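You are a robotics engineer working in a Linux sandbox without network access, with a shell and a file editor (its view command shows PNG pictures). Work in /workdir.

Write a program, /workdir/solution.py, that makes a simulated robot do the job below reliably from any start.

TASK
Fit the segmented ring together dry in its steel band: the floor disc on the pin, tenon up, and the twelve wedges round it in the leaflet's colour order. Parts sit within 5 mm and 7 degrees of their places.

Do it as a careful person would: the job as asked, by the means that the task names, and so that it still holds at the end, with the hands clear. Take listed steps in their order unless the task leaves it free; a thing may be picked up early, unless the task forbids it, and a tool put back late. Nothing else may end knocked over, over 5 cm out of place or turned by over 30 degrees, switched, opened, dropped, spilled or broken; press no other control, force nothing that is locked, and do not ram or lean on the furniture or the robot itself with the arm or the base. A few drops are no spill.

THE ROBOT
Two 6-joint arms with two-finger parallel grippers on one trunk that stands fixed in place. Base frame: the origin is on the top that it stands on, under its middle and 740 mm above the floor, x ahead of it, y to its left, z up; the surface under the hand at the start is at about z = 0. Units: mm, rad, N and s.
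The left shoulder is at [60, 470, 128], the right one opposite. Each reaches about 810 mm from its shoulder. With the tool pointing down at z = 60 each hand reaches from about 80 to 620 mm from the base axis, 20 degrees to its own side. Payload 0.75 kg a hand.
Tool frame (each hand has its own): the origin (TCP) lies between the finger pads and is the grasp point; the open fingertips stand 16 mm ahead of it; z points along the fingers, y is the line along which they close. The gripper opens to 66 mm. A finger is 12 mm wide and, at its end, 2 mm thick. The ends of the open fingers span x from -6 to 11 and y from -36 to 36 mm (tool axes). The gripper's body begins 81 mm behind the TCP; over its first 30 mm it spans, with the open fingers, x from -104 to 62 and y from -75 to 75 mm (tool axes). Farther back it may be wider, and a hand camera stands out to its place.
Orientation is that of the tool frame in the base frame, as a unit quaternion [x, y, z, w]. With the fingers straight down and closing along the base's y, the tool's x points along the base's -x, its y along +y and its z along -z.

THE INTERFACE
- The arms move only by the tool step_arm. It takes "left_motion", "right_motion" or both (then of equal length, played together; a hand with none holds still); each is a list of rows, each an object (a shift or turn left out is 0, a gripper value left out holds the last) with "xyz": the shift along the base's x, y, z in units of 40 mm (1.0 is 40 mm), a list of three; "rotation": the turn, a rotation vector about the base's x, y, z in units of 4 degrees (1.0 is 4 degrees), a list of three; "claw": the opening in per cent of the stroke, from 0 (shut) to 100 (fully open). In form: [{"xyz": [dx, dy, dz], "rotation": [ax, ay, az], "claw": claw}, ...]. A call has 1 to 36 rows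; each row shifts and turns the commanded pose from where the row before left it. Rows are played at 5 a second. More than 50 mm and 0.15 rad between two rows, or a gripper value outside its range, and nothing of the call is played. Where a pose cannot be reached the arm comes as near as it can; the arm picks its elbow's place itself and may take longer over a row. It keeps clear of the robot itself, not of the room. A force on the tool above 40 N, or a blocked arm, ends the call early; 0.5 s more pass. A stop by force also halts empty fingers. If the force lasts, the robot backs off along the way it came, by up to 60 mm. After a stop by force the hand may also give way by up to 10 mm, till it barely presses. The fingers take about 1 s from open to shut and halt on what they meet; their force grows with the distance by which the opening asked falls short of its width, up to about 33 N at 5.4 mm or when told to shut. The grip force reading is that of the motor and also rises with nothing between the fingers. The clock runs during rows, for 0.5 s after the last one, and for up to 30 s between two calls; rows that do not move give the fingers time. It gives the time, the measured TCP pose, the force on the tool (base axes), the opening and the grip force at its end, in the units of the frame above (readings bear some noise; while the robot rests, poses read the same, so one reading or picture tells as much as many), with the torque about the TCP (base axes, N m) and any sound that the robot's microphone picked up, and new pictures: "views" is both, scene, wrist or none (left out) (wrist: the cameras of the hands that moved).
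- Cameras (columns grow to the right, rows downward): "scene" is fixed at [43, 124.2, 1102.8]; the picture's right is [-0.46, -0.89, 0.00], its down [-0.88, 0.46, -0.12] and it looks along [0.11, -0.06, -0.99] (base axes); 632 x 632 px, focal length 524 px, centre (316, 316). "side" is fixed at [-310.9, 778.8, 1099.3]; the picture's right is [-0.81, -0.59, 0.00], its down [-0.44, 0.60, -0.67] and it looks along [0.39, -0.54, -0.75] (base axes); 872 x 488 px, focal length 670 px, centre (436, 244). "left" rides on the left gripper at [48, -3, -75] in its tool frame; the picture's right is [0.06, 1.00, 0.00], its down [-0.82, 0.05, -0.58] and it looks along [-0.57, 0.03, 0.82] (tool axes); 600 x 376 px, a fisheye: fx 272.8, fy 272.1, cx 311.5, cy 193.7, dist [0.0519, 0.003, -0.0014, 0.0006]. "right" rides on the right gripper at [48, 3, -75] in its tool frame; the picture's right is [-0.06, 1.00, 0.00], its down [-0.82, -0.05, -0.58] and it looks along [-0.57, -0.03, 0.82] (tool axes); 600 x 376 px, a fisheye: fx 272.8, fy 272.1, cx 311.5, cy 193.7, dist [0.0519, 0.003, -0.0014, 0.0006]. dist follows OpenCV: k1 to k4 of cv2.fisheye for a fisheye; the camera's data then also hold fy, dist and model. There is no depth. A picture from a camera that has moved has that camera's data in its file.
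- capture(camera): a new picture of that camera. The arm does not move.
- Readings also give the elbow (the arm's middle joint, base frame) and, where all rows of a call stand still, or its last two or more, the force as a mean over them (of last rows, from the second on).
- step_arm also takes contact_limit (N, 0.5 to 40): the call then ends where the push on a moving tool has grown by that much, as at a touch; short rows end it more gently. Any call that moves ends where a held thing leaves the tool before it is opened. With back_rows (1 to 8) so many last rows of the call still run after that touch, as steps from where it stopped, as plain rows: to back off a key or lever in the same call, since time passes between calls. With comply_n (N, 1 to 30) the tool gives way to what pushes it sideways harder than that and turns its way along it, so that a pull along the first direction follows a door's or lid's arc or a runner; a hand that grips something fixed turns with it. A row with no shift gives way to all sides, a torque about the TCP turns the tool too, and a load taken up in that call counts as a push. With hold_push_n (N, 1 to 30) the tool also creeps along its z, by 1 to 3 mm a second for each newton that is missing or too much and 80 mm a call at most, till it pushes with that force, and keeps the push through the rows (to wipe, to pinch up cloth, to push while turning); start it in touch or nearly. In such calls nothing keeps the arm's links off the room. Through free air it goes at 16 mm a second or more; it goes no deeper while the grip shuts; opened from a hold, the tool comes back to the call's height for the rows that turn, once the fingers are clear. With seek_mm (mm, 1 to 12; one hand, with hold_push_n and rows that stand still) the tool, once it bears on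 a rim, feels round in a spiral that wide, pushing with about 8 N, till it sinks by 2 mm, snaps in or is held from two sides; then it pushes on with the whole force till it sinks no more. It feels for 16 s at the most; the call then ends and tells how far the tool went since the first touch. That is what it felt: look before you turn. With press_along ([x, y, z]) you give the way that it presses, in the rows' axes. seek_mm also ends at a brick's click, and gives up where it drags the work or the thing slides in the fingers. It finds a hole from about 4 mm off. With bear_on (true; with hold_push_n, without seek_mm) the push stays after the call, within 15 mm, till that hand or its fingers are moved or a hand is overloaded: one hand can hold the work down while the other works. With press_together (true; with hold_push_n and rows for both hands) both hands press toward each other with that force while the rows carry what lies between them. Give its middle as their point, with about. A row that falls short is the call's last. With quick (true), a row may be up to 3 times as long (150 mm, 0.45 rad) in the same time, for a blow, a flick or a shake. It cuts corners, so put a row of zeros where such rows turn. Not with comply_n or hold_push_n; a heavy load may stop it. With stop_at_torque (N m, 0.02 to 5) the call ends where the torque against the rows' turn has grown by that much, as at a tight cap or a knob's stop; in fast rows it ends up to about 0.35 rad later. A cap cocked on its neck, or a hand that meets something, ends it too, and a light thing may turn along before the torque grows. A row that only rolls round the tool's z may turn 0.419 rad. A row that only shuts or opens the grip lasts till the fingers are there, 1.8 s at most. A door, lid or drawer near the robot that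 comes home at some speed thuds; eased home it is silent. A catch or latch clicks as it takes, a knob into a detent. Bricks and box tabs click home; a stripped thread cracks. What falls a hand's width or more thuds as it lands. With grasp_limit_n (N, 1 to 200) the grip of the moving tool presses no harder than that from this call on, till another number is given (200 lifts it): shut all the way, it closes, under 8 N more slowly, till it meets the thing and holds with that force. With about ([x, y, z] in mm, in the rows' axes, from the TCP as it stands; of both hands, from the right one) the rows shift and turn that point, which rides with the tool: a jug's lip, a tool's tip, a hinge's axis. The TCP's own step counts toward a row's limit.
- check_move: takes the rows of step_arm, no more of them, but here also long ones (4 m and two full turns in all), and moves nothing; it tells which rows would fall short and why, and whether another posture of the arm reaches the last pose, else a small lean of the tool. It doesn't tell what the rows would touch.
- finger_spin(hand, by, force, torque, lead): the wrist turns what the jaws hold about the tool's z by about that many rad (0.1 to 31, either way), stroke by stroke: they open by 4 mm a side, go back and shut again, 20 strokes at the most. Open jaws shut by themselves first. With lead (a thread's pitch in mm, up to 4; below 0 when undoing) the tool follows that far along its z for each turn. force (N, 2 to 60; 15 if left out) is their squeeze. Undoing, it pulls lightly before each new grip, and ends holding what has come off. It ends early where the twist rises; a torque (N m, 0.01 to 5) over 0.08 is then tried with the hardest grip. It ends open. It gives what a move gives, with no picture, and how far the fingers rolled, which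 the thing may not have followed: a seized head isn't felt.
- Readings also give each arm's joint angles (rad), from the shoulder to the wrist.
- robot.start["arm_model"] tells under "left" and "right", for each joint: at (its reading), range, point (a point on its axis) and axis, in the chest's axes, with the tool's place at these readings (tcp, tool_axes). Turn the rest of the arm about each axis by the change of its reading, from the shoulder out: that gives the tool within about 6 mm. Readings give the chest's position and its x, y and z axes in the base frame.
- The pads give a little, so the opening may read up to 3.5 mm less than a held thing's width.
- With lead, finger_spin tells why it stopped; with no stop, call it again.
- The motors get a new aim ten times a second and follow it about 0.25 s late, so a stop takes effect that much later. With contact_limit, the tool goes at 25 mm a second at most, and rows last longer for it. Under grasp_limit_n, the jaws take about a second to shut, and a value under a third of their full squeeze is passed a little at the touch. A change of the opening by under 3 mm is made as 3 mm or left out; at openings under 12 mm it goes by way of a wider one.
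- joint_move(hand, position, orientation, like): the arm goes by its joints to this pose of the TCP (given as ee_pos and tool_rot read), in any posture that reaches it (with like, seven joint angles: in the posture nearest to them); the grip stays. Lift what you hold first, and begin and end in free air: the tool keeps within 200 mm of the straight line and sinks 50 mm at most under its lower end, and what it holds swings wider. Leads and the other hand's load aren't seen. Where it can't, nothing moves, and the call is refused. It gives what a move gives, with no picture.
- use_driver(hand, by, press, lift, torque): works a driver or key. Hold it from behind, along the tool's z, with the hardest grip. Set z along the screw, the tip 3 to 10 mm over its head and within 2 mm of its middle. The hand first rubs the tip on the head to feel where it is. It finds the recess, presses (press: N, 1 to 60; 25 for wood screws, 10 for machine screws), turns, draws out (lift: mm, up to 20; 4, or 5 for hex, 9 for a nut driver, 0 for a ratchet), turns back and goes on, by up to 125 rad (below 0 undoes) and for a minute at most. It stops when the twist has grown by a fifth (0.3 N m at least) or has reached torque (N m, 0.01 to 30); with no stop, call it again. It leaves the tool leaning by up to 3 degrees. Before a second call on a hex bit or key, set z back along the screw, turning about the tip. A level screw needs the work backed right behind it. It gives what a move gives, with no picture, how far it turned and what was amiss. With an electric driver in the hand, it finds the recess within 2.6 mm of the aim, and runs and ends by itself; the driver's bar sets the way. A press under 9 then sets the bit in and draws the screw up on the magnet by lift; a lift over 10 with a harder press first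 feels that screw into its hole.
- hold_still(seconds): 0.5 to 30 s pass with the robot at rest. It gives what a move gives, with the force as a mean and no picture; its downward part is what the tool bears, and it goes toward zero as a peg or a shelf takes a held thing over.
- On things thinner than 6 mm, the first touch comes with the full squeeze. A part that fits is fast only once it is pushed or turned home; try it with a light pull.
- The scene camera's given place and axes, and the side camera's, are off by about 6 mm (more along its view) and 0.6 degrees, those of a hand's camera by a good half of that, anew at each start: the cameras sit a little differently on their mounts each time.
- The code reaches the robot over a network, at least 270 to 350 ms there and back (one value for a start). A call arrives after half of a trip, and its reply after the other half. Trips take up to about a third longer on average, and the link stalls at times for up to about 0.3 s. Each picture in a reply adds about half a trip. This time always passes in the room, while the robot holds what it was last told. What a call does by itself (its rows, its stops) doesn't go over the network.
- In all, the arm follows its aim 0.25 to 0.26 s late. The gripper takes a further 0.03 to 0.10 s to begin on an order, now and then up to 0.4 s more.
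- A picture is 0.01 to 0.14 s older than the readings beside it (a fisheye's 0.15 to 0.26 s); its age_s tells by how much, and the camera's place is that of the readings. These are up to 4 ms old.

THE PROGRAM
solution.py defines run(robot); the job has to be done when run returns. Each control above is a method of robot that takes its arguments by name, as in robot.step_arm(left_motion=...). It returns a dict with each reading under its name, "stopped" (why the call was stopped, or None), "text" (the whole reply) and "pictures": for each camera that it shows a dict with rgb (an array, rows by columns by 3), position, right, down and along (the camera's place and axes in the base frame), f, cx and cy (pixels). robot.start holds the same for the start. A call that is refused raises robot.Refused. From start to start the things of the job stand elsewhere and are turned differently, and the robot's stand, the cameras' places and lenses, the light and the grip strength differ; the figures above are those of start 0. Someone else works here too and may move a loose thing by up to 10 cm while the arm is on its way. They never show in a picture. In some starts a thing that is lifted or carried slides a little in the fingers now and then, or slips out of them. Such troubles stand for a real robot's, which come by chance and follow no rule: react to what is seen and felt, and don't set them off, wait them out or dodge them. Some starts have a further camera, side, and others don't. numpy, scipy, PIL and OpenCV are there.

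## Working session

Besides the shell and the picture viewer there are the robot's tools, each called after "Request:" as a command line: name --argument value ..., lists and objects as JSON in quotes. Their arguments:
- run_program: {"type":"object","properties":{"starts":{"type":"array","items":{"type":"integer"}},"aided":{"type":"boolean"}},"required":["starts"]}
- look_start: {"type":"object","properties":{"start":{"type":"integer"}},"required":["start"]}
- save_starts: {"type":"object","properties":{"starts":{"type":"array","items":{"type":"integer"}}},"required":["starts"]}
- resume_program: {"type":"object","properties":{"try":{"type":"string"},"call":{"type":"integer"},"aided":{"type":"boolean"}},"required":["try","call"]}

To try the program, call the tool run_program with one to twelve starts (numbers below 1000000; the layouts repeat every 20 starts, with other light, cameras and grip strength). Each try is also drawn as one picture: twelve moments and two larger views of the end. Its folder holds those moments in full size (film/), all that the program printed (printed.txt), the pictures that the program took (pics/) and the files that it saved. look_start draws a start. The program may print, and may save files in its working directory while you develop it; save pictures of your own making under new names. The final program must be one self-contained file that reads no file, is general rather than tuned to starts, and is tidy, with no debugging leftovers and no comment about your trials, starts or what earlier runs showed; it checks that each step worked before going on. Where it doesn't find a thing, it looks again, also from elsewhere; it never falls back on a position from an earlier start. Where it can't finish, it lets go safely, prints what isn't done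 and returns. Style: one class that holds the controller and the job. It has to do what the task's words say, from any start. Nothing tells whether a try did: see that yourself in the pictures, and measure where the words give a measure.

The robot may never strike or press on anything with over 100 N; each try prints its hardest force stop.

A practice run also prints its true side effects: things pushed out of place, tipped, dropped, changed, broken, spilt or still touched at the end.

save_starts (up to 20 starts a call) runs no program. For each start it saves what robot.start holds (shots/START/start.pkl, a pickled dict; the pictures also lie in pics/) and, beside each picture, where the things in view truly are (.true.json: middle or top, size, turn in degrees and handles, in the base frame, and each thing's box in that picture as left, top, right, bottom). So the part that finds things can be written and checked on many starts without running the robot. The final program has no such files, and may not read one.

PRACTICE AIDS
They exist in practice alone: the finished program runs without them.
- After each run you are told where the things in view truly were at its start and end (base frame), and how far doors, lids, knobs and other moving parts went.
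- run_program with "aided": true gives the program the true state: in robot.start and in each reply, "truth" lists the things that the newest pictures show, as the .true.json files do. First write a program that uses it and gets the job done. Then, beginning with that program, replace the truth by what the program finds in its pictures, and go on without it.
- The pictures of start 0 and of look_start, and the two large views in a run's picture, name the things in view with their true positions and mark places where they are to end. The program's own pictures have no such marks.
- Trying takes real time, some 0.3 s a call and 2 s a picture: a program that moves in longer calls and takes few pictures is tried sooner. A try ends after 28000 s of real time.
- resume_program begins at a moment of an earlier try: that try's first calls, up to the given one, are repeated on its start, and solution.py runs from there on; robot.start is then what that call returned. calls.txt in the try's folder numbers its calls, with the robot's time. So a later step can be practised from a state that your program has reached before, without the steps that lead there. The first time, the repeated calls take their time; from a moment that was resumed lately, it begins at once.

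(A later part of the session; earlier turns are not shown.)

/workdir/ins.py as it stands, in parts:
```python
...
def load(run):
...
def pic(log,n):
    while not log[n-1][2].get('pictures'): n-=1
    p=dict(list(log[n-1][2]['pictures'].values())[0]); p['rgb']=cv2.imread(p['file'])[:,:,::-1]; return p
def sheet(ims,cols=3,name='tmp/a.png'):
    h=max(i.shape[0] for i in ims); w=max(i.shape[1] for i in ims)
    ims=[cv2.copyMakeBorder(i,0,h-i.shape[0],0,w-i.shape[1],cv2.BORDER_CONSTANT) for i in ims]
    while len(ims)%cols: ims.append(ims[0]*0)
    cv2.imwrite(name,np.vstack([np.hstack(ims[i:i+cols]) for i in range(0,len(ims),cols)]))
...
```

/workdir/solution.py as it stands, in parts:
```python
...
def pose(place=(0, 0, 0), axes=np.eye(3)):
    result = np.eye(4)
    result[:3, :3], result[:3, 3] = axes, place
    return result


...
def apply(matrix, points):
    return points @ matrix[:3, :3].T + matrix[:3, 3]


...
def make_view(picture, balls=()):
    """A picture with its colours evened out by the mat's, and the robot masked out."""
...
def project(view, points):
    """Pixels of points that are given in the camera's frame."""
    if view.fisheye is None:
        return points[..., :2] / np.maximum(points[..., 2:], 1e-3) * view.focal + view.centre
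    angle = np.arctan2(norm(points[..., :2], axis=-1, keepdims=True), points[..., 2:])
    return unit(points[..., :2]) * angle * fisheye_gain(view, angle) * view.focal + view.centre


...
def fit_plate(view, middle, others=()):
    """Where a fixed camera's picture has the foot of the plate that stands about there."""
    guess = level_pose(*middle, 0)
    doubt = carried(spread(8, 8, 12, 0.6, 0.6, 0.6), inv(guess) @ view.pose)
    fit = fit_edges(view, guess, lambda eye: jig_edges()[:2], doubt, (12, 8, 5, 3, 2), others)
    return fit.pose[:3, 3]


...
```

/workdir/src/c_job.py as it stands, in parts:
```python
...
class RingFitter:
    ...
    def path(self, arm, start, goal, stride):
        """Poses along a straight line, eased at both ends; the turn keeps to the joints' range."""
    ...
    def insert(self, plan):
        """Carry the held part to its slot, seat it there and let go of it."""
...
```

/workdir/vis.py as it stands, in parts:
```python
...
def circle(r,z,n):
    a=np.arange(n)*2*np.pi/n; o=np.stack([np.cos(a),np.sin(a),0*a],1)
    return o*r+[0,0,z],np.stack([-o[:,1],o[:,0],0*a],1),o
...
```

Request:
run_program --starts '[17,122,138,146,109,140,149,114,121,127,141,103]' --aided false

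```text
start 17: the program ran to its end; ended at 616 s after 232 calls; force stops 0; side effects: none; picture: runs/018_start17/film.png
truly, at the start (base frame, mm): walnut floor disc middle [432.0, 357.0, 12.0], turned 90.0 degrees; maple wedge middle [323.0, -354.0, 12.0], turned 142.0 degrees; padauk wedge middle [193.0, -133.0, 12.0], turned 28.0 degrees; walnut wedge middle [296.0, -168.0, 12.0], turned 99.0 degrees; maple wedge middle [352.0, -164.0, 12.0], turned 105.0 degrees; padauk wedge middle [418.0, -334.0, 12.0], turned -94.0 degrees; walnut wedge middle [234.0, -261.0, 12.0], turned 68.0 degrees; maple wedge middle [474.0, -216.0, 12.0], turned 89.0 degrees; maple wedge middle [303.0, -273.0, 12.0], turned 72.0 degrees; walnut wedge middle [304.0, 160.0, 12.0], turned -118.0 degrees; maple wedge middle [499.0, 243.0, 12.0], turned 164.0 degrees; maple wedge middle [139.0, 214.0, 12.0], turned -174.0 degrees; padauk wedge middle [497.0, 96.0, 12.0], turned 167.0 degrees; leaflet middle [646.0, -70.0, 133.0], turned -90.0 degrees
truly, at the end (base frame, mm): walnut floor disc middle [358.0, 20.0, 30.0], turned 150.0 degrees; maple wedge middle [399.0, -51.0, 30.0], turned -150.0 degrees; padauk wedge middle [430.0, -20.0, 30.0], turned -120.0 degrees; walnut wedge middle [288.0, 61.0, 30.0], turned 60.0 degrees; maple wedge middle [317.0, -51.0, 30.0], turned 149.0 degrees; padauk wedge middle [287.0, -20.0, 30.0], turned 120.0 degrees; walnut wedge middle [357.0, -61.0, 30.0], turned 180.0 degrees; maple wedge middle [440.0, 21.0, 30.0], turned -90.0 degrees; maple wedge middle [276.0, 21.0, 30.0], turned 90.0 degrees; walnut wedge middle [430.0, 62.0, 30.0], turned -60.0 degrees; maple wedge middle [317.0, 91.0, 30.0], turned 30.0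 degrees; maple wedge middle [399.0, 90.0, 30.0], turned -30.0 degrees; padauk wedge middle [358.0, 102.0, 30.0], turned 0.0 degrees; small plywood quarter middle [291.0, 550.0, 6.0], turned -90.0 degrees; small plywood quarter middle [396.0, 550.0, 6.0], turned -90.0 degrees; small plywood quarter middle [501.0, 540.0, 6.0], turned -90.0 degrees
The ring is fitted.
placed 13 drops 0 cpu 21

start 122: the program ran to its end; ended at 609 s after 232 calls; force stops 0; side effects: none; picture: runs/018_start122/film.png
truly, at the start (base frame, mm): walnut floor disc middle [514.0, 305.0, 12.0], turned -30.0 degrees; maple wedge middle [188.0, 93.0, 12.0], turned 103.0 degrees; padauk wedge middle [157.0, -292.0, 12.0], turned -40.0 degrees; walnut wedge middle [426.0, -145.0, 12.0], turned 35.0 degrees; maple wedge middle [494.0, -130.0, 12.0], turned 86.0 degrees; padauk wedge middle [479.0, -56.0, 12.0], turned 89.0 degrees; walnut wedge middle [401.0, -294.0, 12.0], turned 33.0 degrees; maple wedge middle [439.0, -219.0, 12.0], turned -23.0 degrees; maple wedge middle [526.0, -328.0, 12.0], turned 136.0 degrees; walnut wedge middle [264.0, 170.0, 12.0], turned 9.0 degrees; maple wedge middle [301.0, 249.0, 12.0], turned 78.0 degrees; maple wedge middle [188.0, -72.0, 12.0], turned 52.0 degrees; padauk wedge middle [252.0, 365.0, 12.0], turned -133.0 degrees; leaflet middle [643.0, -40.0, 133.0], turned -90.0 degrees; small plywood quarter middle [396.0, 550.0, 6.0], turned -90.0 degrees; small plywood quarter middle [291.0, 550.0, 6.0], turned -90.0 degrees
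truly, at the end (base frame, mm): walnut floor disc middle [358.0, 20.0, 30.0], turned 31.0 degrees; maple wedge middle [440.0, 21.0, 30.0], turned -90.0 degrees; padauk wedge middle [429.0, -21.0, 30.0], turned -120.0 degrees; walnut wedge middle [287.0, 62.0, 30.0], turned 60.0 degrees; maple wedge middle [399.0, -52.0, 30.0], turned -150.0 degrees; padauk wedge middle [287.0, -19.0, 30.0], turned 120.0 degrees; walnut wedge middle [358.0, -62.0, 30.0], turned 180.0 degrees; maple wedge middle [316.0, -50.0, 30.0], turned 149.0 degrees; maple wedge middle [276.0, 22.0, 30.0], turned 90.0 degrees; walnut wedge middle [429.0, 62.0, 30.0], turned -60.0 degrees; maple wedge middle [318.0, 92.0, 30.0], turned 30.0 degrees; maple wedge middle [399.0, 91.0, 30.0], turned -30.0 degrees; padauk wedge middle [358.0, 103.0, 30.0], turned 0.0 degrees; small plywood quarter middle [291.0, 550.0, 6.0], turned -90.0 degrees; small plywood quarter middle [396.0, 550.0, 6.0], turned -90.0 degrees; small plywood quarter middle [501.0, 540.0, 6.0], turned -90.0 degrees
The ring is fitted.
placed 13 drops 0 cpu 22

start 138: the program ran to its end; ended at 653 s after 241 calls; force stops 0; side effects: none; picture: runs/018_start138/film.png
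truly, at the start (base frame, mm): walnut floor disc middle [364.0, 340.0, 12.0], turned 61.0 degrees; maple wedge middle [170.0, -133.0, 12.0], turned 30.0 degrees; padauk wedge middle [266.0, -192.0, 12.0], turned -84.0 degrees; walnut wedge middle [205.0, -60.0, 12.0], turned -168.0 degrees; maple wedge middle [200.0, -265.0, 12.0], turned 74.0 degrees; padauk wedge middle [352.0, -175.0, 12.0], turned 94.0 degrees; walnut wedge middle [261.0, -125.0, 12.0], turned 177.0 degrees; maple wedge middle [419.0, -226.0, 12.0], turned 84.0 degrees; maple wedge middle [410.0, -113.0, 12.0], turned -73.0 degrees; walnut wedge middle [158.0, 348.0, 12.0], turned 68.0 degrees; maple wedge middle [490.0, 195.0, 12.0], turned 42.0 degrees; maple wedge middle [439.0, -14.0, 12.0], turned -108.0 degrees; padauk wedge middle [220.0, 239.0, 12.0], turned -146.0 degrees; t-nut board middle [288.0, -665.0, 9.0], turned -90.0 degrees; small plywood quarter middle [346.0, 600.0, 6.0], turned -90.0 degrees; small plywood quarter middle [241.0, 600.0, 6.0], turned -90.0 degrees
truly, at the end (base frame, mm): walnut floor disc middle [308.0, 70.0, 30.0], turned 151.0 degrees; maple wedge middle [226.0, 72.0, 30.0], turned 90.0 degrees; padauk wedge middle [237.0, 31.0, 30.0], turned 120.0 degrees; walnut wedge middle [379.0, 111.0, 30.0], turned -59.0 degrees; maple wedge middle [348.0, -2.0, 30.0], turned -150.0 degrees; padauk wedge middle [379.0, 30.0, 30.0], turned -120.0 degrees; walnut wedge middle [307.0, -12.0, 30.0], turned 180.0 degrees; maple wedge middle [391.0, 70.0, 30.0], turned -90.0 degrees; maple wedge middle [267.0, 1.0, 30.0], turned 150.0 degrees; walnut wedge middle [238.0, 112.0, 30.0], turned 60.0 degrees; maple wedge middle [349.0, 141.0, 30.0], turned -30.0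 degrees; maple wedge middle [267.0, 142.0, 30.0], turned 30.0 degrees; padauk wedge middle [308.0, 152.0, 30.0], turned 0.0 degrees; small plywood quarter middle [241.0, 600.0, 6.0], turned -90.0 degrees; small plywood quarter middle [346.0, 600.0, 6.0], turned -90.0 degrees; t-nut board middle [288.0, -665.0, 9.0], turned -90.0 degrees
The ring is fitted.
placed 13 drops 0 cpu 23

start 146: the program ran to its end; ended at 626 s after 232 calls; force stops 0; side effects: none; picture: runs/018_start146/film.png
truly, at the start (base frame, mm): walnut floor disc middle [478.0, 390.0, 12.0], turned -175.0 degrees; maple wedge middle [306.0, 245.0, 12.0], turned 107.0 degrees; padauk wedge middle [191.0, -169.0, 12.0], turned 103.0 degrees; walnut wedge middle [216.0, -270.0, 12.0], turned 14.0 degrees; maple wedge middle [439.0, -32.0, 12.0], turned -108.0 degrees; padauk wedge middle [174.0, -39.0, 12.0], turned 165.0 degrees; walnut wedge middle [402.0, -209.0, 12.0], turned -3.0 degrees; maple wedge middle [406.0, -286.0, 12.0], turned 147.0 degrees; maple wedge middle [351.0, -92.0, 12.0], turned 85.0 degrees; walnut wedge middle [398.0, 241.0, 12.0], turned -102.0 degrees; maple wedge middle [201.0, 195.0, 12.0], turned 35.0 degrees; maple wedge middle [125.0, 296.0, 12.0], turned 103.0 degrees; padauk wedge middle [340.0, 323.0, 12.0], turned 144.0 degrees; leaflet middle [585.0, 19.0, 133.0], turned -91.0 degrees; small plywood quarter middle [451.0, 590.0, 6.0], turned -90.0 degrees; small plywood quarter middle [346.0, 600.0, 6.0], turned -90.0 degrees
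truly, at the end (base frame, mm): walnut floor disc middle [308.0, 70.0, 30.0], turned -84.0 degrees; maple wedge middle [350.0, 141.0, 30.0], turned -29.0 degrees; padauk wedge middle [237.0, 30.0, 30.0], turned 120.0 degrees; walnut wedge middle [307.0, -11.0, 30.0], turned 180.0 degrees; maple wedge middle [348.0, -2.0, 30.0], turned -150.0 degrees; padauk wedge middle [378.0, 28.0, 30.0], turned -120.0 degrees; walnut wedge middle [237.0, 112.0, 30.0], turned 60.0 degrees; maple wedge middle [226.0, 71.0, 30.0], turned 90.0 degrees; maple wedge middle [266.0, 0.0, 30.0], turned 150.0 degrees; walnut wedge middle [380.0, 111.0, 30.0], turned -59.0 degrees; maple wedge middle [391.0, 71.0, 30.0], turned -90.0 degrees; maple wedge middle [267.0, 141.0, 30.0], turned 30.0 degrees; padauk wedge middle [308.0, 152.0, 30.0], turned 0.0 degrees; small plywood quarter middle [241.0, 600.0, 6.0], turned -90.0 degrees; small plywood quarter middle [346.0, 600.0, 6.0], turned -90.0 degrees; small plywood quarter middle [451.0, 590.0, 6.0], turned -90.0 degrees
The ring is fitted.
placed 13 drops 0 cpu 23

start 109: the program ran to its end; ended at 608 s after 235 calls; force stops 0; side effects: none; picture: runs/018_start109/film.png
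truly, at the start (base frame, mm): walnut floor disc middle [485.0, 238.0, 12.0], turned 108.0 degrees; maple wedge middle [182.0, -59.0, 12.0], turned -115.0 degrees; padauk wedge middle [314.0, -182.0, 12.0], turned 10.0 degrees; walnut wedge middle [379.0, -317.0, 12.0], turned 78.0 degrees; maple wedge middle [202.0, -164.0, 12.0], turned -144.0 degrees; padauk wedge middle [277.0, -328.0, 12.0], turned -90.0 degrees; walnut wedge middle [401.0, -225.0, 12.0], turned 2.0 degrees; maple wedge middle [485.0, -202.0, 12.0], turned -37.0 degrees; maple wedge middle [604.0, -345.0, 12.0], turned -111.0 degrees; walnut wedge middle [289.0, 133.0, 12.0], turned 120.0 degrees; maple wedge middle [330.0, 277.0, 12.0], turned 47.0 degrees; maple wedge middle [417.0, 109.0, 12.0], turned -37.0 degrees; padauk wedge middle [182.0, 214.0, 12.0], turned -51.0 degrees; leaflet middle [641.0, -81.0, 133.0], turned -92.0 degrees; small plywood quarter middle [291.0, 500.0, 6.0], turned -90.0 degrees; small plywood quarter middle [396.0, 500.0, 6.0], turned -90.0 degrees
truly, at the end (base frame, mm): walnut floor disc middle [358.0, -30.0, 30.0], turned 168.0 degrees; maple wedge middle [398.0, -101.0, 30.0], turned -150.0 degrees; padauk wedge middle [287.0, -70.0, 30.0], turned 120.0 degrees; walnut wedge middle [287.0, 12.0, 30.0], turned 60.0 degrees; maple wedge middle [276.0, -29.0, 30.0], turned 90.0 degrees; padauk wedge middle [429.0, -71.0, 30.0], turned -120.0 degrees; walnut wedge middle [357.0, -112.0, 30.0], turned 179.0 degrees; maple wedge middle [316.0, -101.0, 30.0], turned 149.0 degrees; maple wedge middle [441.0, -29.0, 30.0], turned -89.0 degrees; walnut wedge middle [429.0, 11.0, 30.0], turned -59.0 degrees; maple wedge middle [399.0, 41.0, 30.0], turned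 -29.0 degrees; maple wedge middle [317.0, 42.0, 30.0], turned 30.0 degrees; padauk wedge middle [358.0, 52.0, 30.0], turned 0.0 degrees; small plywood quarter middle [291.0, 500.0, 6.0], turned -90.0 degrees; small plywood quarter middle [396.0, 500.0, 6.0], turned -90.0 degrees; small plywood quarter middle [501.0, 490.0, 6.0], turned -90.0 degrees
The ring is fitted.
placed 13 drops 0 cpu 22

start 140: the program ran to its end; ended at 595 s after 234 calls; force stops 0; side effects: none; picture: runs/018_start140/film.png
truly, at the start (base frame, mm): walnut floor disc middle [416.0, 352.0, 12.0], turned -89.0 degrees; maple wedge middle [389.0, -199.0, 12.0], turned -177.0 degrees; padauk wedge middle [127.0, -208.0, 12.0], turned 32.0 degrees; walnut wedge middle [213.0, -225.0, 12.0], turned -1.0 degrees; maple wedge middle [486.0, -274.0, 12.0], turned -16.0 degrees; padauk wedge middle [314.0, -109.0, 12.0], turned -25.0 degrees; walnut wedge middle [238.0, -335.0, 12.0], turned -12.0 degrees; maple wedge middle [431.0, -54.0, 12.0], turned -178.0 degrees; maple wedge middle [298.0, -212.0, 12.0], turned -112.0 degrees; walnut wedge middle [122.0, 307.0, 12.0], turned 111.0 degrees; maple wedge middle [67.0, 109.0, 12.0], turned 141.0 degrees; maple wedge middle [135.0, -30.0, 12.0], turned -99.0 degrees; padauk wedge middle [403.0, 183.0, 12.0], turned 57.0 degrees; leaflet middle [582.0, 22.0, 133.0], turned -93.0 degrees
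truly, at the end (base frame, mm): walnut floor disc middle [308.0, 70.0, 30.0], turned 151.0 degrees; maple wedge middle [349.0, -2.0, 30.0], turned -149.0 degrees; padauk wedge middle [379.0, 28.0, 30.0], turned -119.0 degrees; walnut wedge middle [237.0, 112.0, 30.0], turned 60.0 degrees; maple wedge middle [268.0, -2.0, 30.0], turned 151.0 degrees; padauk wedge middle [237.0, 30.0, 30.0], turned 120.0 degrees; walnut wedge middle [309.0, -12.0, 30.0], turned -179.0 degrees; maple wedge middle [390.0, 70.0, 30.0], turned -90.0 degrees; maple wedge middle [226.0, 71.0, 30.0], turned 90.0 degrees; walnut wedge middle [380.0, 111.0, 30.0], turned -60.0 degrees; maple wedge middle [268.0, 141.0, 30.0], turned 30.0 degrees; maple wedge middle [350.0, 140.0, 30.0], turned -30.0 degrees; padauk wedge middle [309.0, 151.0, 30.0], turned 0.0 degrees; small plywood quarter middle [241.0, 600.0, 6.0], turned -90.0 degrees; small plywood quarter middle [346.0, 600.0, 6.0], turned -90.0 degrees; t-nut board middle [288.0, -665.0, 9.0], turned -90.0 degrees
The ring is fitted.
placed 13 drops 0 cpu 22

start 149: the program ran to its end; ended at 662 s after 253 calls; force stops 1, the hardest at 48 N; side effects: none; picture: runs/018_start149/film.png
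truly, at the start (base frame, mm): walnut floor disc middle [485.0, 238.0, 12.0], turned 108.0 degrees; maple wedge middle [182.0, -59.0, 12.0], turned -115.0 degrees; padauk wedge middle [314.0, -182.0, 12.0], turned 10.0 degrees; walnut wedge middle [379.0, -317.0, 12.0], turned 78.0 degrees; maple wedge middle [202.0, -164.0, 12.0], turned -144.0 degrees; padauk wedge middle [277.0, -328.0, 12.0], turned -90.0 degrees; walnut wedge middle [401.0, -225.0, 12.0], turned 2.0 degrees; maple wedge middle [485.0, -202.0, 12.0], turned -37.0 degrees; maple wedge middle [604.0, -345.0, 12.0], turned -111.0 degrees; walnut wedge middle [289.0, 133.0, 12.0], turned 120.0 degrees; maple wedge middle [330.0, 277.0, 12.0], turned 47.0 degrees; maple wedge middle [417.0, 109.0, 12.0], turned -37.0 degrees; padauk wedge middle [182.0, 214.0, 12.0], turned -51.0 degrees; leaflet middle [641.0, -81.0, 133.0], turned -92.0 degrees; small plywood quarter middle [291.0, 500.0, 6.0], turned -90.0 degrees; small plywood quarter middle [396.0, 500.0, 6.0], turned -90.0 degrees
truly, at the end (base frame, mm): walnut floor disc middle [358.0, -30.0, 30.0], turned 169.0 degrees; maple wedge middle [397.0, -101.0, 30.0], turned -150.0 degrees; padauk wedge middle [429.0, -72.0, 30.0], turned -121.0 degrees; walnut wedge middle [357.0, -113.0, 30.0], turned 180.0 degrees; maple wedge middle [276.0, -30.0, 30.0], turned 91.0 degrees; padauk wedge middle [286.0, -71.0, 30.0], turned 120.0 degrees; walnut wedge middle [286.0, 11.0, 30.0], turned 60.0 degrees; maple wedge middle [316.0, -101.0, 30.0], turned 150.0 degrees; maple wedge middle [441.0, -31.0, 30.0], turned -91.0 degrees; walnut wedge middle [429.0, 10.0, 30.0], turned -61.0 degrees; maple wedge middle [400.0, 40.0, 30.0], turned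 -31.0 degrees; maple wedge middle [316.0, 41.0, 30.0], turned 30.0 degrees; padauk wedge middle [358.0, 52.0, 30.0], turned 0.0 degrees; small plywood quarter middle [291.0, 500.0, 6.0], turned -90.0 degrees; small plywood quarter middle [396.0, 500.0, 6.0], turned -90.0 degrees; small plywood quarter middle [501.0, 490.0, 6.0], turned -90.0 degrees
Setback: the right arm stopped: stopped in row 2 (right hand): the force on the tool passed its limit at 48 N (the readings are from after the stop); the commanded pose is now the measured one
The ring is fitted.
placed 13 drops 0 cpu 29

start 114: the program ran to its end; ended at 618 s after 236 calls; force stops 0; side effects: none; picture: runs/018_start114/film.png
truly, at the start (base frame, mm): walnut floor disc middle [449.0, 328.0, 12.0], turned 86.0 degrees; maple wedge middle [42.0, -191.0, 12.0], turned -143.0 degrees; padauk wedge middle [39.0, -104.0, 12.0], turned -162.0 degrees; walnut wedge middle [393.0, 120.0, 12.0], turned 122.0 degrees; maple wedge middle [199.0, -379.0, 12.0], turned 56.0 degrees; padauk wedge middle [339.0, -256.0, 12.0], turned 109.0 degrees; walnut wedge middle [489.0, -329.0, 12.0], turned 73.0 degrees; maple wedge middle [217.0, -288.0, 12.0], turned -82.0 degrees; maple wedge middle [328.0, -114.0, 12.0], turned 61.0 degrees; walnut wedge middle [331.0, 228.0, 12.0], turned 37.0 degrees; maple wedge middle [252.0, 178.0, 12.0], turned 166.0 degrees; maple wedge middle [176.0, -177.0, 12.0], turned 49.0 degrees; padauk wedge middle [287.0, 357.0, 12.0], turned -36.0 degrees; leaflet middle [545.0, -42.0, 133.0], turned -91.0 degrees; small plywood quarter middle [401.0, 540.0, 6.0], turned -90.0 degrees; small plywood quarter middle [296.0, 550.0, 6.0], turned -90.0 degrees
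truly, at the end (base frame, mm): walnut floor disc middle [258.0, 20.0, 30.0], turned 175.0 degrees; maple wedge middle [216.0, -50.0, 30.0], turned 150.0 degrees; padauk wedge middle [186.0, -20.0, 30.0], turned 120.0 degrees; walnut wedge middle [330.0, 61.0, 30.0], turned -60.0 degrees; maple wedge middle [340.0, 20.0, 30.0], turned -89.0 degrees; padauk wedge middle [330.0, -21.0, 30.0], turned -120.0 degrees; walnut wedge middle [256.0, -62.0, 30.0], turned 180.0 degrees; maple wedge middle [218.0, 91.0, 30.0], turned 30.0 degrees; maple wedge middle [298.0, -51.0, 30.0], turned -150.0 degrees; walnut wedge middle [187.0, 62.0, 30.0], turned 60.0 degrees; maple wedge middle [299.0, 91.0, 30.0], turned -30.0 degrees; maple wedge middle [176.0, 21.0, 30.0], turned 90.0 degrees; padauk wedge middle [258.0, 102.0, 30.0], turned 0.0 degrees; small plywood quarter middle [296.0, 550.0, 6.0], turned -90.0 degrees; small plywood quarter middle [191.0, 550.0, 6.0], turned -90.0 degrees; small plywood quarter middle [401.0, 540.0, 6.0], turned -90.0 degrees
The ring is fitted.
placed 13 drops 0 cpu 23

start 121: the program ran to its end; ended at 736 s after 272 calls; force stops 0; side effects: none; picture: runs/018_start121/film.png
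truly, at the start (base frame, mm): walnut floor disc middle [549.0, 133.0, 12.0], turned 60.0 degrees; maple wedge middle [323.0, -351.0, 12.0], turned -162.0 degrees; padauk wedge middle [235.0, -461.0, 12.0], turned 143.0 degrees; walnut wedge middle [181.0, -112.0, 12.0], turned -7.0 degrees; maple wedge middle [458.0, -410.0, 12.0], turned -111.0 degrees; padauk wedge middle [462.0, -317.0, 12.0], turned -98.0 degrees; walnut wedge middle [167.0, -213.0, 12.0], turned 96.0 degrees; maple wedge middle [357.0, -458.0, 12.0], turned 114.0 degrees; maple wedge middle [427.0, -488.0, 12.0], turned 47.0 degrees; walnut wedge middle [281.0, 198.0, 12.0], turned 122.0 degrees; maple wedge middle [359.0, 45.0, 12.0], turned -162.0 degrees; maple wedge middle [220.0, 124.0, 12.0], turned 165.0 degrees; padauk wedge middle [487.0, -32.0, 12.0], turned -173.0 degrees; small plywood quarter middle [291.0, 350.0, 6.0], turned -90.0 degrees; small plywood quarter middle [396.0, 350.0, 6.0], turned -90.0 degrees; small plywood quarter middle [501.0, 340.0, 6.0], turned -90.0 degrees
truly, at the end (base frame, mm): walnut floor disc middle [358.0, -180.0, 30.0], turned 180.0 degrees; maple wedge middle [276.0, -179.0, 30.0], turned 90.0 degrees; padauk wedge middle [358.0, -98.0, 30.0], turned 0.0 degrees; walnut wedge middle [287.0, -138.0, 30.0], turned 60.0 degrees; maple wedge middle [317.0, -109.0, 30.0], turned 30.0 degrees; padauk wedge middle [287.0, -220.0, 30.0], turned 120.0 degrees; walnut wedge middle [429.0, -138.0, 30.0], turned -60.0 degrees; maple wedge middle [398.0, -251.0, 30.0], turned -150.0 degrees; maple wedge middle [316.0, -251.0, 30.0], turned 150.0 degrees; walnut wedge middle [357.0, -261.0, 30.0], turned 180.0 degrees; maple wedge middle [441.0, -179.0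, 30.0], turned -90.0 degrees; maple wedge middle [399.0, -109.0, 30.0], turned -30.0 degrees; padauk wedge middle [430.0, -220.0, 30.0], turned -120.0 degrees; small plywood quarter middle [291.0, 350.0, 6.0], turned -90.0 degrees; small plywood quarter middle [396.0, 350.0, 6.0], turned -90.0 degrees; small plywood quarter middle [501.0, 340.0, 6.0], turned -90.0 degrees
The ring is fitted.
placed 13 drops 0 cpu 25

start 127: the program ran to its end; ended at 592 s after 233 calls; force stops 0; side effects: none; picture: runs/018_start127/film.png
truly, at the start (base frame, mm): walnut floor disc middle [494.0, 297.0, 12.0], turned -22.0 degrees; maple wedge middle [137.0, -46.0, 12.0], turned -174.0 degrees; padauk wedge middle [122.0, -172.0, 12.0], turned 147.0 degrees; walnut wedge middle [501.0, -100.0, 12.0], turned -147.0 degrees; maple wedge middle [399.0, -225.0, 12.0], turned -180.0 degrees; padauk wedge middle [473.0, -232.0, 12.0], turned -32.0 degrees; walnut wedge middle [324.0, -206.0, 12.0], turned 2.0 degrees; maple wedge middle [301.0, -341.0, 12.0], turned -27.0 degrees; maple wedge middle [420.0, -377.0, 12.0], turned 128.0 degrees; walnut wedge middle [370.0, 142.0, 12.0], turned 87.0 degrees; maple wedge middle [351.0, 281.0, 12.0], turned 174.0 degrees; maple wedge middle [491.0, 119.0, 12.0], turned 11.0 degrees; padauk wedge middle [298.0, 123.0, 12.0], turned -118.0 degrees; leaflet middle [643.0, -113.0, 133.0], turned -90.0 degrees; small plywood quarter middle [291.0, 500.0, 6.0], turned -90.0 degrees; small plywood quarter middle [396.0, 500.0, 6.0], turned -90.0 degrees
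truly, at the end (base frame, mm): walnut floor disc middle [358.0, -30.0, 30.0], turned 38.0 degrees; maple wedge middle [398.0, -102.0, 30.0], turned -150.0 degrees; padauk wedge middle [286.0, -70.0, 30.0], turned 120.0 degrees; walnut wedge middle [357.0, -112.0, 30.0], turned 180.0 degrees; maple wedge middle [316.0, -100.0, 30.0], turned 150.0 degrees; padauk wedge middle [429.0, -72.0, 30.0], turned -120.0 degrees; walnut wedge middle [287.0, 13.0, 30.0], turned 60.0 degrees; maple wedge middle [440.0, -29.0, 30.0], turned -90.0 degrees; maple wedge middle [277.0, -28.0, 30.0], turned 90.0 degrees; walnut wedge middle [429.0, 11.0, 30.0], turned -60.0 degrees; maple wedge middle [399.0, 42.0, 30.0], turned -30.0 degrees; maple wedge middle [318.0, 42.0, 30.0], turned 30.0 degrees; padauk wedge middle [359.0, 53.0, 30.0], turned 0.0 degrees; small plywood quarter middle [291.0, 500.0, 6.0], turned -90.0 degrees; small plywood quarter middle [396.0, 500.0, 6.0], turned -90.0 degrees; small plywood quarter middle [501.0, 490.0, 6.0], turned -90.0 degrees
The ring is fitted.
placed 13 drops 0 cpu 22

start 141: the program ran to its end; ended at 664 s after 254 calls; force stops 0; side effects: none; picture: runs/018_start141/film.png
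truly, at the start (base frame, mm): walnut floor disc middle [549.0, 133.0, 12.0], turned 60.0 degrees; maple wedge middle [323.0, -351.0, 12.0], turned -162.0 degrees; padauk wedge middle [235.0, -461.0, 12.0], turned 143.0 degrees; walnut wedge middle [181.0, -112.0, 12.0], turned -7.0 degrees; maple wedge middle [458.0, -410.0, 12.0], turned -111.0 degrees; padauk wedge middle [462.0, -317.0, 12.0], turned -98.0 degrees; walnut wedge middle [167.0, -213.0, 12.0], turned 96.0 degrees; maple wedge middle [357.0, -458.0, 12.0], turned 114.0 degrees; maple wedge middle [427.0, -488.0, 12.0], turned 47.0 degrees; walnut wedge middle [281.0, 198.0, 12.0], turned 122.0 degrees; maple wedge middle [359.0, 45.0, 12.0], turned -162.0 degrees; maple wedge middle [220.0, 124.0, 12.0], turned 165.0 degrees; padauk wedge middle [487.0, -32.0, 12.0], turned -173.0 degrees; small plywood quarter middle [291.0, 350.0, 6.0], turned -90.0 degrees; small plywood quarter middle [396.0, 350.0, 6.0], turned -90.0 degrees; leaflet middle [641.0, -235.0, 133.0], turned -87.0 degrees
truly, at the end (base frame, mm): walnut floor disc middle [358.0, -180.0, 30.0], turned -179.0 degrees; maple wedge middle [276.0, -179.0, 30.0], turned 90.0 degrees; padauk wedge middle [286.0, -220.0, 30.0], turned 120.0 degrees; walnut wedge middle [356.0, -262.0, 30.0], turned 180.0 degrees; maple wedge middle [317.0, -109.0, 30.0], turned 30.0 degrees; padauk wedge middle [358.0, -97.0, 30.0], turned 0.0 degrees; walnut wedge middle [429.0, -138.0, 30.0], turned -59.0 degrees; maple wedge middle [399.0, -251.0, 30.0], turned -150.0 degrees; maple wedge middle [316.0, -250.0, 30.0], turned 150.0 degrees; walnut wedge middle [287.0, -138.0, 30.0], turned 60.0 degrees; maple wedge middle [440.0, -179.0, 30.0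], turned -89.0 degrees; maple wedge middle [398.0, -109.0, 30.0], turned -30.0 degrees; padauk wedge middle [430.0, -220.0, 30.0], turned -120.0 degrees; small plywood quarter middle [291.0, 350.0, 6.0], turned -90.0 degrees; small plywood quarter middle [396.0, 350.0, 6.0], turned -90.0 degrees; small plywood quarter middle [501.0, 340.0, 6.0], turned -90.0 degrees
The ring is fitted.
placed 13 drops 0 cpu 23

start 103: the program ran to its end; ended at 619 s after 236 calls; force stops 0; side effects: none; picture: runs/018_start103/film.png
truly, at the start (base frame, mm): walnut floor disc middle [550.0, 354.0, 12.0], turned -108.0 degrees; maple wedge middle [106.0, 84.0, 12.0], turned 118.0 degrees; padauk wedge middle [331.0, -264.0, 12.0], turned -113.0 degrees; walnut wedge middle [442.0, -202.0, 12.0], turned -44.0 degrees; maple wedge middle [230.0, -72.0, 12.0], turned 15.0 degrees; padauk wedge middle [455.0, 53.0, 12.0], turned 83.0 degrees; walnut wedge middle [145.0, -129.0, 12.0], turned 41.0 degrees; maple wedge middle [418.0, -100.0, 12.0], turned 9.0 degrees; maple wedge middle [360.0, -196.0, 12.0], turned 18.0 degrees; walnut wedge middle [351.0, 242.0, 12.0], turned 0.0 degrees; maple wedge middle [239.0, 230.0, 12.0], turned -9.0 degrees; maple wedge middle [297.0, 422.0, 12.0], turned -7.0 degrees; padauk wedge middle [263.0, 303.0, 12.0], turned -158.0 degrees; leaflet middle [589.0, 5.0, 133.0], turned -89.0 degrees; small plywood quarter middle [346.0, 600.0, 6.0], turned -90.0 degrees; small plywood quarter middle [451.0, 590.0, 6.0], turned -90.0 degrees
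truly, at the end (base frame, mm): walnut floor disc middle [308.0, 70.0, 30.0], turned -13.0 degrees; maple wedge middle [350.0, 141.0, 30.0], turned -30.0 degrees; padauk wedge middle [236.0, 30.0, 30.0], turned 120.0 degrees; walnut wedge middle [237.0, 113.0, 30.0], turned 60.0 degrees; maple wedge middle [266.0, -1.0, 30.0], turned 150.0 degrees; padauk wedge middle [309.0, 152.0, 30.0], turned 0.0 degrees; walnut wedge middle [307.0, -12.0, 30.0], turned 180.0 degrees; maple wedge middle [226.0, 72.0, 30.0], turned 90.0 degrees; maple wedge middle [349.0, -2.0, 30.0], turned -150.0 degrees; walnut wedge middle [380.0, 112.0, 30.0], turned -60.0 degrees; maple wedge middle [391.0, 71.0, 30.0], turned -90.0 degrees; maple wedge middle [268.0, 142.0, 30.0], turned 30.0 degrees; padauk wedge middle [379.0, 28.0, 30.0], turned -120.0 degrees; small plywood quarter middle [241.0, 600.0, 6.0], turned -90.0 degrees; small plywood quarter middle [346.0, 600.0, 6.0], turned -90.0 degrees; t-nut board middle [288.0, -665.0, 9.0], turned -90.0 degrees
The ring is fitted.
placed 13 drops 0 cpu 23
```

```bash
cd /workdir && grep -n -B22 -A22 TROUBLE runs/018_start149/debug.txt | cut -c1-200 | grep -v review; echo; grep -E "PLAN|seen|gone|survey|askew" runs/018_start121/debug.txt | cut -c1-170
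```

```text
266-160  held 70 1.0 [ 0.   0.  -0.   0.2  0.   0. ]
267-160  jig 143 0.78 [ 0.2 -0.2 -0.  -0.  -0.   0. ]
268-160 miss 43.0 [ 0.7 -1.1 -1.  -0.2 -0.1  0.3] [7.9, 8.9, -0.9]
269-161  held 38 0.95 [-0.   0.2 -0.2  0.3 -0.1 -0.2]
270-161  jig 129 0.76 [-0.1 -0.1  0.1  0.  -0.2 -0. ]
271-161 miss 30.0 [-0.5  0.8 -0.5  0.5 -0.2 -0.2] [0.2, 1.6, 8.4]
272-163  jig 236 0.87 [-0.1 -0.2  0.3 -0.  -0.  -0. ]
273-163 SEAT 7 54 1.0 [-0.3  0.5  0.1 -0.  -0.   0.2]
283-163 PLAN 8 8 right -1 8 () [ 603.5 -366.6   28.5] [438.5 -51.6  46.3]
284-165  locate maple 0.28 24 0.5 [ 607.1 -356.1   11.6]
285-165  askew 0.3 24 0.5 [ 607.1 -356.1   11.6] 0
286-165  locate maple 0.27 22 0.43 [ 607.2 -355.7   11.8]
287-165  askew 0.3 22 0.43 [ 607.2 -355.7   11.8] 0
288:167 TROUBLE the right arm stopped: stopped in row 2 (right hand): the force on the tool passed its limit at 48 N (the readings are from after the stop); the commanded pose is now the measured one
289-167 PLAN 8 8 right -1 16 () [ 602.9 -367.9   27.9] [438.5 -53.   45.7]
290-169  locate maple 0.63 70 0.96 [ 607.7 -368.8   12.4]
291-169 seen maple [ 607.7 -368.8   12.4] 6.7 6 45.8 0.21819913627118392
292-171  near 24 49 1.0 [-4.3  4.8  8.2  0.4 -0.8  0.7]
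293-172  near 24 48 0.98 [-2.9  2.8  5.7  0.5 -0.4  0.8]
294-173  near 24 49 1.0 [-1.6  1.3  3.6  0.3 -0.2  0.3]
295-174  near 0 46 0.96 [-0.2  2.2 -0.4  0.2 -0.4  0.3]
296-177 gripped 28.9
297-177  held 55 0.93 [-0.1 -0.5  1.6 -0.1 -0.  -0.7]
298-179  held 53 0.95 [-0.   0.1  0.3  0.3  0.1 -0. ]
299-179  jig 291 0.9 [0.2 0.4 0.  0.1 0.  0. ]
309-180  held 51 0.99 [ 0.   0.1  0.3 -0.2  0.1  0.1]
310-180  jig 255 0.86 [ 0.1  0.   0.1  0.1  0.  -0. ]

31 survey [('d', 552.0, 134.0, 0.9), ('p', 231.0, -459.0, 0.77), ('p', 489.0, -30.0, 0.76), ('p', 461.0, -317.0, 0.76), ('w', 283.0, 202.0, 0.76), ('w', 166.0, -211.0, 0.
31 PLAN disc None left 1 16 () [549.2 139.   27.9] [225.4  -0.   27.9]
33 seen disc [551.7 132.4  12.8] 2.1 0 60.0 0.1575366280044918
45 PLAN disc disc right 1 0 () [218.8  -1.7  28.4] [ 356.9 -175.4   46.8]
49 seen disc [218.8  -1.7  12.8] 2.8 0 60.0 0.11305670863974156
61 PLAN 0 0 right -1 16 () [355.6  46.2  27.9] [ 438.8 -184.1   45.7]
63 seen maple [358.6  47.   12.9] 2.5 1 45.8 0.2267942838227578
76 PLAN 1 1 right -1 0 () [ 165.6 -208.1   29. ] [ 429.5 -139.7   46.8]
78 seen walnut [ 165.5 -209.9   12. ] 0.8 2 45.8 0.11430937799420213
92 PLAN 2 2 left -1 -32 () [224.9 126.6  28.7] [ 395.3 -105.4   46.5]
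96 seen maple [223.2 126.7  12. ] 2.2 2 45.8 0.2786686175027058
108 PLAN 3 3 right 1 8 () [ 234.5 -461.    28.5] [353.6 -95.9  46.3]
112 seen padauk [ 232.2 -457.7   11.2] 1.5 1 45.8 0.3440702661243303
124 PLAN 4 4 right -1 0 () [ 454.  -412.5   29. ] [ 318.6 -105.3   46.8]
127 seen maple [ 455.2 -409.4   11.4] 1.1 2 45.8 0.11535451058356055
139 PLAN 5 5 right -1 0 () [ 182.3 -109.7   29. ] [ 287.5 -134.2   46.8]
141 seen walnut [ 180.9 -108.9   10.9] 1.5 3 45.8 0.1161655750141568
153 PLAN 6 6 right -1 0 () [ 429.1 -481.9   29. ] [ 274.9 -174.7   46.8]
155 seen maple [ 424.6 -487.1   11.6] 4.5 40 45.8 0.11532343499351867
155 PLAN 6 6 right 1 0 () [ 322.8 -348.7   29. ] [ 274.8 -179.7   46.8]
157 seen maple [ 320.3 -349.1   11.6] 0.6 0 45.8 0.11490632048941084
169 PLAN 7 7 right -1 0 () [ 460.2 -319.4   29. ] [ 284.2 -216.1   46.8]
171 seen padauk [ 459.7 -316.    10.9] 1.7 1 45.8 0.12784700764689827
183 PLAN 8 8 right 1 0 () [ 422.8 -489.    28.6] [ 317.4 -249.9   46.8]
186 seen maple [ 424.1 -487.3   11.5] 0.4 0 45.8 0.1152092782689554
198 PLAN 9 None left 1 0 () [284.6 199.4  29. ] [277.8   1.3  29. ]
202 seen walnut [284.9 200.3  12.2] 2.1 3 45.8 0.11364670242994303
214 PLAN 9 9 right 1 0 () [277.9   0.7  28.1] [ 358.6 -260.    46.8]
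219 seen walnut [279.9  -0.2  12.1] 1.0 1 45.8 0.11400691490758302
233 PLAN 10 10 right 1 0 () [ 348.3 -445.8   29. ] [ 399.4 -248.1   46.8]
235 seen maple [ 354.2 -456.3   11.3] 14.4 131 45.8 0.1160089602351072
235 PLAN 10 10 right 1 0 () [ 355.2 -458.5   28.3] [ 399.4 -248.1   46.8]
236 seen maple [ 354.2 -456.4   11.3] 0.2 0 45.8 0.11563975163931622
248 PLAN 11 11 right -1 24 () [482.  -29.8  27. ] [ 424.1 -225.4   44.8]
250 seen padauk [487.  -30.7  12.1] 2.4 5 45.8 0.19734284777921104
```

```bash
cd /workdir && cat > tmp/g1.py <<'EOF'
import sys; sys.path.insert(0,'.')
from ins import *
np.set_printoptions(precision=1,suppress=True,linewidth=200)
st,log=load(sys.argv[1]); h=sys.argv[2]
for n in range(int(sys.argv[3]),int(sys.argv[4])+1):
    name,kw,r=log[n-1]
    rows=[v for k,v in kw.items() if k.endswith('motion')]
    tot=np.sum([x.get('xyz',[0,0,0]) for x in rows[0]],0)*40 if rows else None
    print(n,name,len(rows[0]) if rows else '',tot,r.get(f'{h}_ee_pos'),r.get(f'{h}_contact_force'),r.get(f'{h}_joint angles'),r.get('stopped'))
print(log[int(sys.argv[4])-1][2]['text'][:600])
EOF
python3 tmp/g1.py runs/018_start149 right 162 174; python3 ins.py runs/018_start149 163 165 169 171 174 177; grep -E "survey|errors" runs/018_start149/debug.txt
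```

```text
162 step_arm 5 [0 0 0] [430.3, -59.7, 43.9] [-0.3, -0.4, 1.6] [0.864, 0.773, 0.0, 0.993, -0.075, 1.346, -0.122] None
163 step_arm 7 [ 1.7  2.3 49.8] [430.3, -60.0, 71.9] [1.1, 0.8, -4.0] [0.86, 0.75, 0.0, 0.939, -0.068, 1.421, -0.124] None
164 check_move 28 [ 168.2 -297.3  -11.1] None None None None
165 step_arm 28 [ 168.2 -297.3  -11.1] [567.9, -289.1, 80.7] [-38.0, 2.1, 10.9] [0.314, 0.656, 0.0, 1.08, 0.075, 1.342, 2.211] None
166 check_move 20 [-18.2 -39.6  97.9] None None None None
167 step_arm 20 [-18.2 -39.6  97.9] [564.2, -283.3, 89.3] [-0.5, -0.6, 0.2] [0.325, 0.644, 0.0, 1.073, 0.082, 1.36, 2.211] stopped in row 2 (right hand): the force on the tool passed its limit at 48 N (the readings are from after the stop); the commanded pose is now the measured one
168 check_move 7 [  45.2 -124.8    6.7] None None None None
169 step_arm 7 [  45.2 -124.8    6.7] [613.0, -412.9, 91.1] [2.8, 1.3, 1.8] [0.051, 0.59, 0.0, 1.185, 0.162, 1.143, 2.142] None
170 check_move 8 [ -5.8  50.3 -53.2] None None None None
171 step_arm 8 [ -5.8  50.3 -53.2] [604.4, -364.7, 38.9] [-7.7, -0.7, -0.2] [0.129, 0.696, 0.0, 1.166, 0.192, 1.145, 2.023] None
172 step_arm 5 [-2.6  2.1 15.7] [602.5, -363.4, 41.8] [9.3, 1.1, -2.0] [0.129, 0.688, 0.0, 1.173, 0.199, 1.147, 2.021] None
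173 step_arm 5 [-0.8  1.1  2.7] [601.5, -362.1, 44.3] [10.0, 0.9, 0.0] [0.131, 0.679, 0.0, 1.182, 0.202, 1.141, 2.014] None
174 step_arm 5 [  0.8   7.  -36.4] [604.3, -356.1, 24.5] [0.7, -0.6, 2.3] [0.14, 0.714, 0.0, 1.187, 0.209, 1.098, 2.009] None
clock: 455.1
left_ee_pos: [294.1, 491.9, 223.0]
left_tool_rot: [-0.276, 0.961, 0.006, 0.012]
left_contact_force: [-0.3, 0.3, 0.1]
left_mean force: [0.16, 0.15, -0.24]
left_ft_torque: [-0.02, -0.02, -0.01]
left_opening: 42.9
left_gripper_force: 0.0
left_joint angles: [-0.079, -0.422, 0.0, 2.005, -0.016, 1.539, 0.482]
left_elbow: [-9.0, 465.1, 426.0]
right_ee_pos: [604.3, -356.1, 24.5]
right_tool_rot: [0.823, 0.556, 0.107, -0.051]
right_contact_force: [0.7, -0.6, 2.3]
right_mean force: [0.11, -0.06, 1.9]
right_ft_torque: [-0.08, 0.14, 0.0]
right_opening: 44.9
right_gripper_force: 0.1
right_joint
16 errors 7 [ 10.5 -27.5  -0. ] [ 0.2  0.2  0.2 -0.5 -0.6  0.2  4.1  2.  -4.4] [-4.3 -1.  -0.1]
31 errors 7 [ -1.5 -21.8   0.1] [-0.1  0.   0.1 -0.6 -0.5  0.7  0.6  0.2 -1.1] [-2.8 -1.8  0.5]
34 survey [('d', 482.0, 221.0, 0.91), ('p', 276.0, -348.0, 0.79), ('p', 180.0, 194.0, 0.79), ('m', 327.0, 258.0, 0.79), ('w', 286.0, 114.0, 0.77), ('w', 379.0, -337.0, 0.76), ('m', 605.0, -363.0, 0.75), ('p', 314.0, -200.0, 0.74), ('w', 402.0, -243.0, 0.74), ('m', 416.0, 91.0, 0.72), ('m', 180.0, -79.0, 0.71), ('m', 485.0, -220.0, 0.66), ('m', 200.0, -183.0, 0.64)]
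```

View /workdir/tmp/a.png

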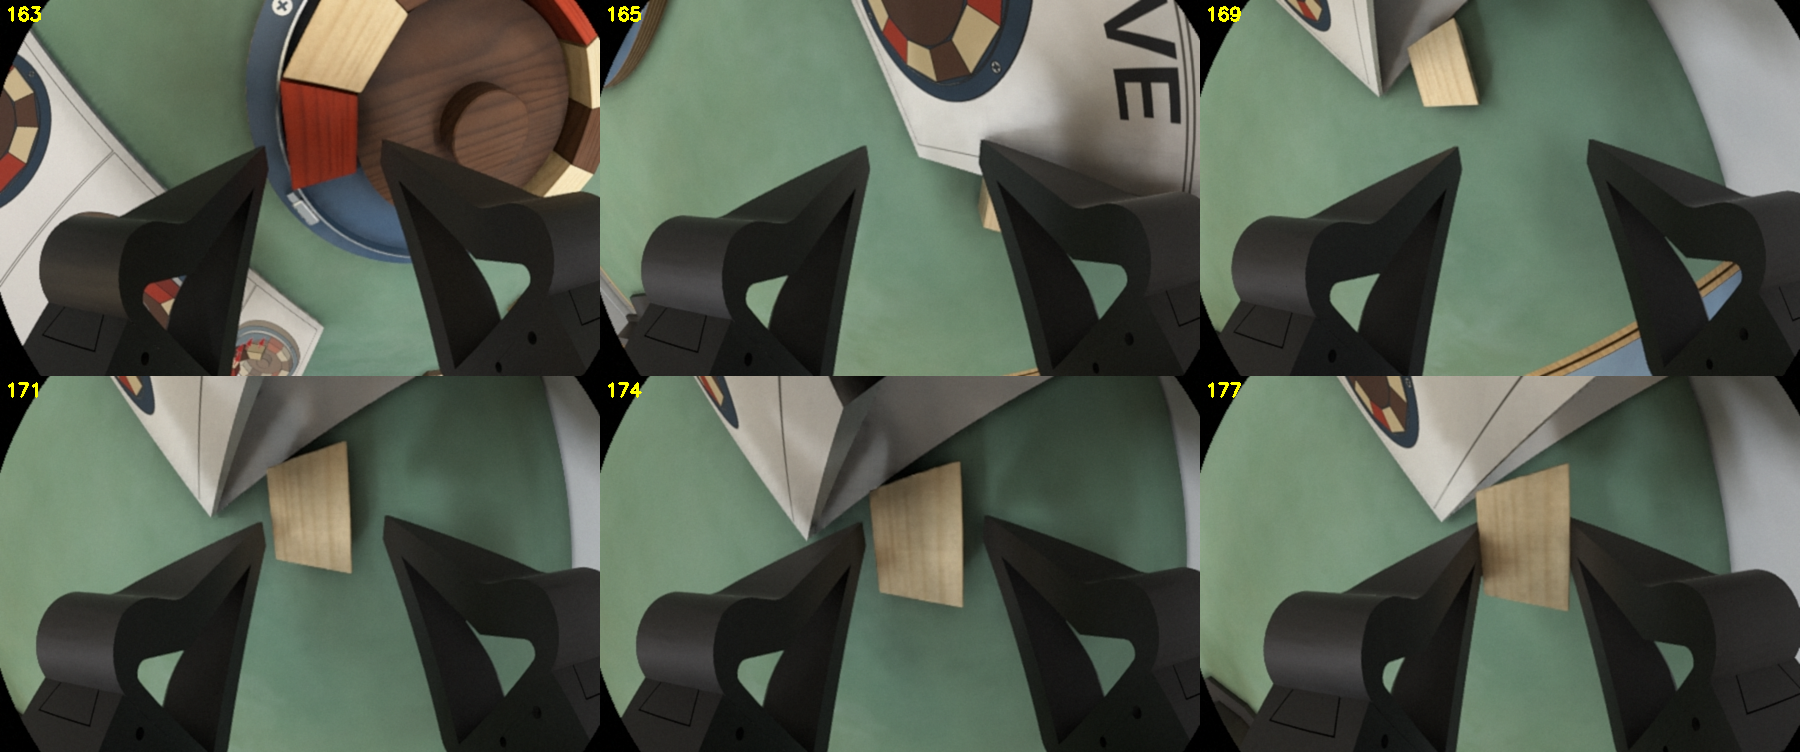

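```bash
cd /workdir && cat > tmp/b1.py <<'EOF'
import sys,pickle,json; sys.path.insert(0,'.')
from ins import *
import solution as S
from numpy.linalg import inv
np.set_printoptions(precision=0,suppress=True,linewidth=220)
ims=[]
for run in sys.argv[1:]:
    st,log,states=pickle.load(open(run+'/log.pkl','rb')); st,log=load(run)
    s=states[min(states)]; jig=s[3]; b=s[4]
    n=[i+1 for i,l in enumerate(log) if l[0]=='capture'][0]
    p=pic(log,n); v=S.make_view(p); foot=S.fit_plate(v,jig[:2,3]); v.pose=S.pose(jig[:3,3]-foot)@v.pose
    im=p['rgb'][:,:,::-1].copy()
    im=cv2.resize(im,None,fx=1.5,fy=1.5)
    for x,y in zip(b['front'],b['across']):
        q=S.project(v,S.apply(inv(v.pose),np.array([x,y,0.])))*1.5; cv2.circle(im,(int(q[0]),int(q[1])),2,(0,0,255),-1)
    ims.append(im)
    print(run,b['wall'],jig[:3,3]); print(np.c_[b['across'],b['front']][60:220:4].T)
sheet(ims,min(2,len(ims)))
EOF
python3 tmp/b1.py runs/018_start149 runs/018_start109
```

```text
runs/018_start149 744.3363748262341 [356. -48.   0.]
[[-400. -380. -360. -340. -320. -300. -280. -260. -240. -220. -200. -180. -160. -140. -120. -100.  -80.  -60.  -40.  -20.    0.   20.   40.   60.   80.  100.  120.  140.  160.  180.  200.  220.  240.  260.  280.  300.
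   320.  340.  360.  380.]
 [ 744.  744.  744.  719.  609.  604.  604.  604.  604.  604.  604.  544.  544.  544.  544.  544.  544.  544.  544.  549.  549.  549.  549.  549.  549.  549.  564.  629.  694.  744.  744.  744.  744.  744.  744.  744.
   744.  744.  744.  744.]]
runs/018_start109 730.9628265519066 [343. -28.   0.]
[[-400. -380. -360. -340. -320. -300. -280. -260. -240. -220. -200. -180. -160. -140. -120. -100.  -80.  -60.  -40.  -20.    0.   20.   40.   60.   80.  100.  120.  140.  160.  180.  200.  220.  240.  260.  280.  300.
   320.  340.  360.  380.]
 [ 731.  731.  731.  731.  731.  731.  531.  531.  531.  531.  531.  531.  531.  531.  531.  531.  531.  531.  536.  536.  536.  536.  536.  536.  536.  536.  536.  551.  606.  661.  731.  731.  731.  731.  731.  731.
   731.  731.  731.  731.]]
```

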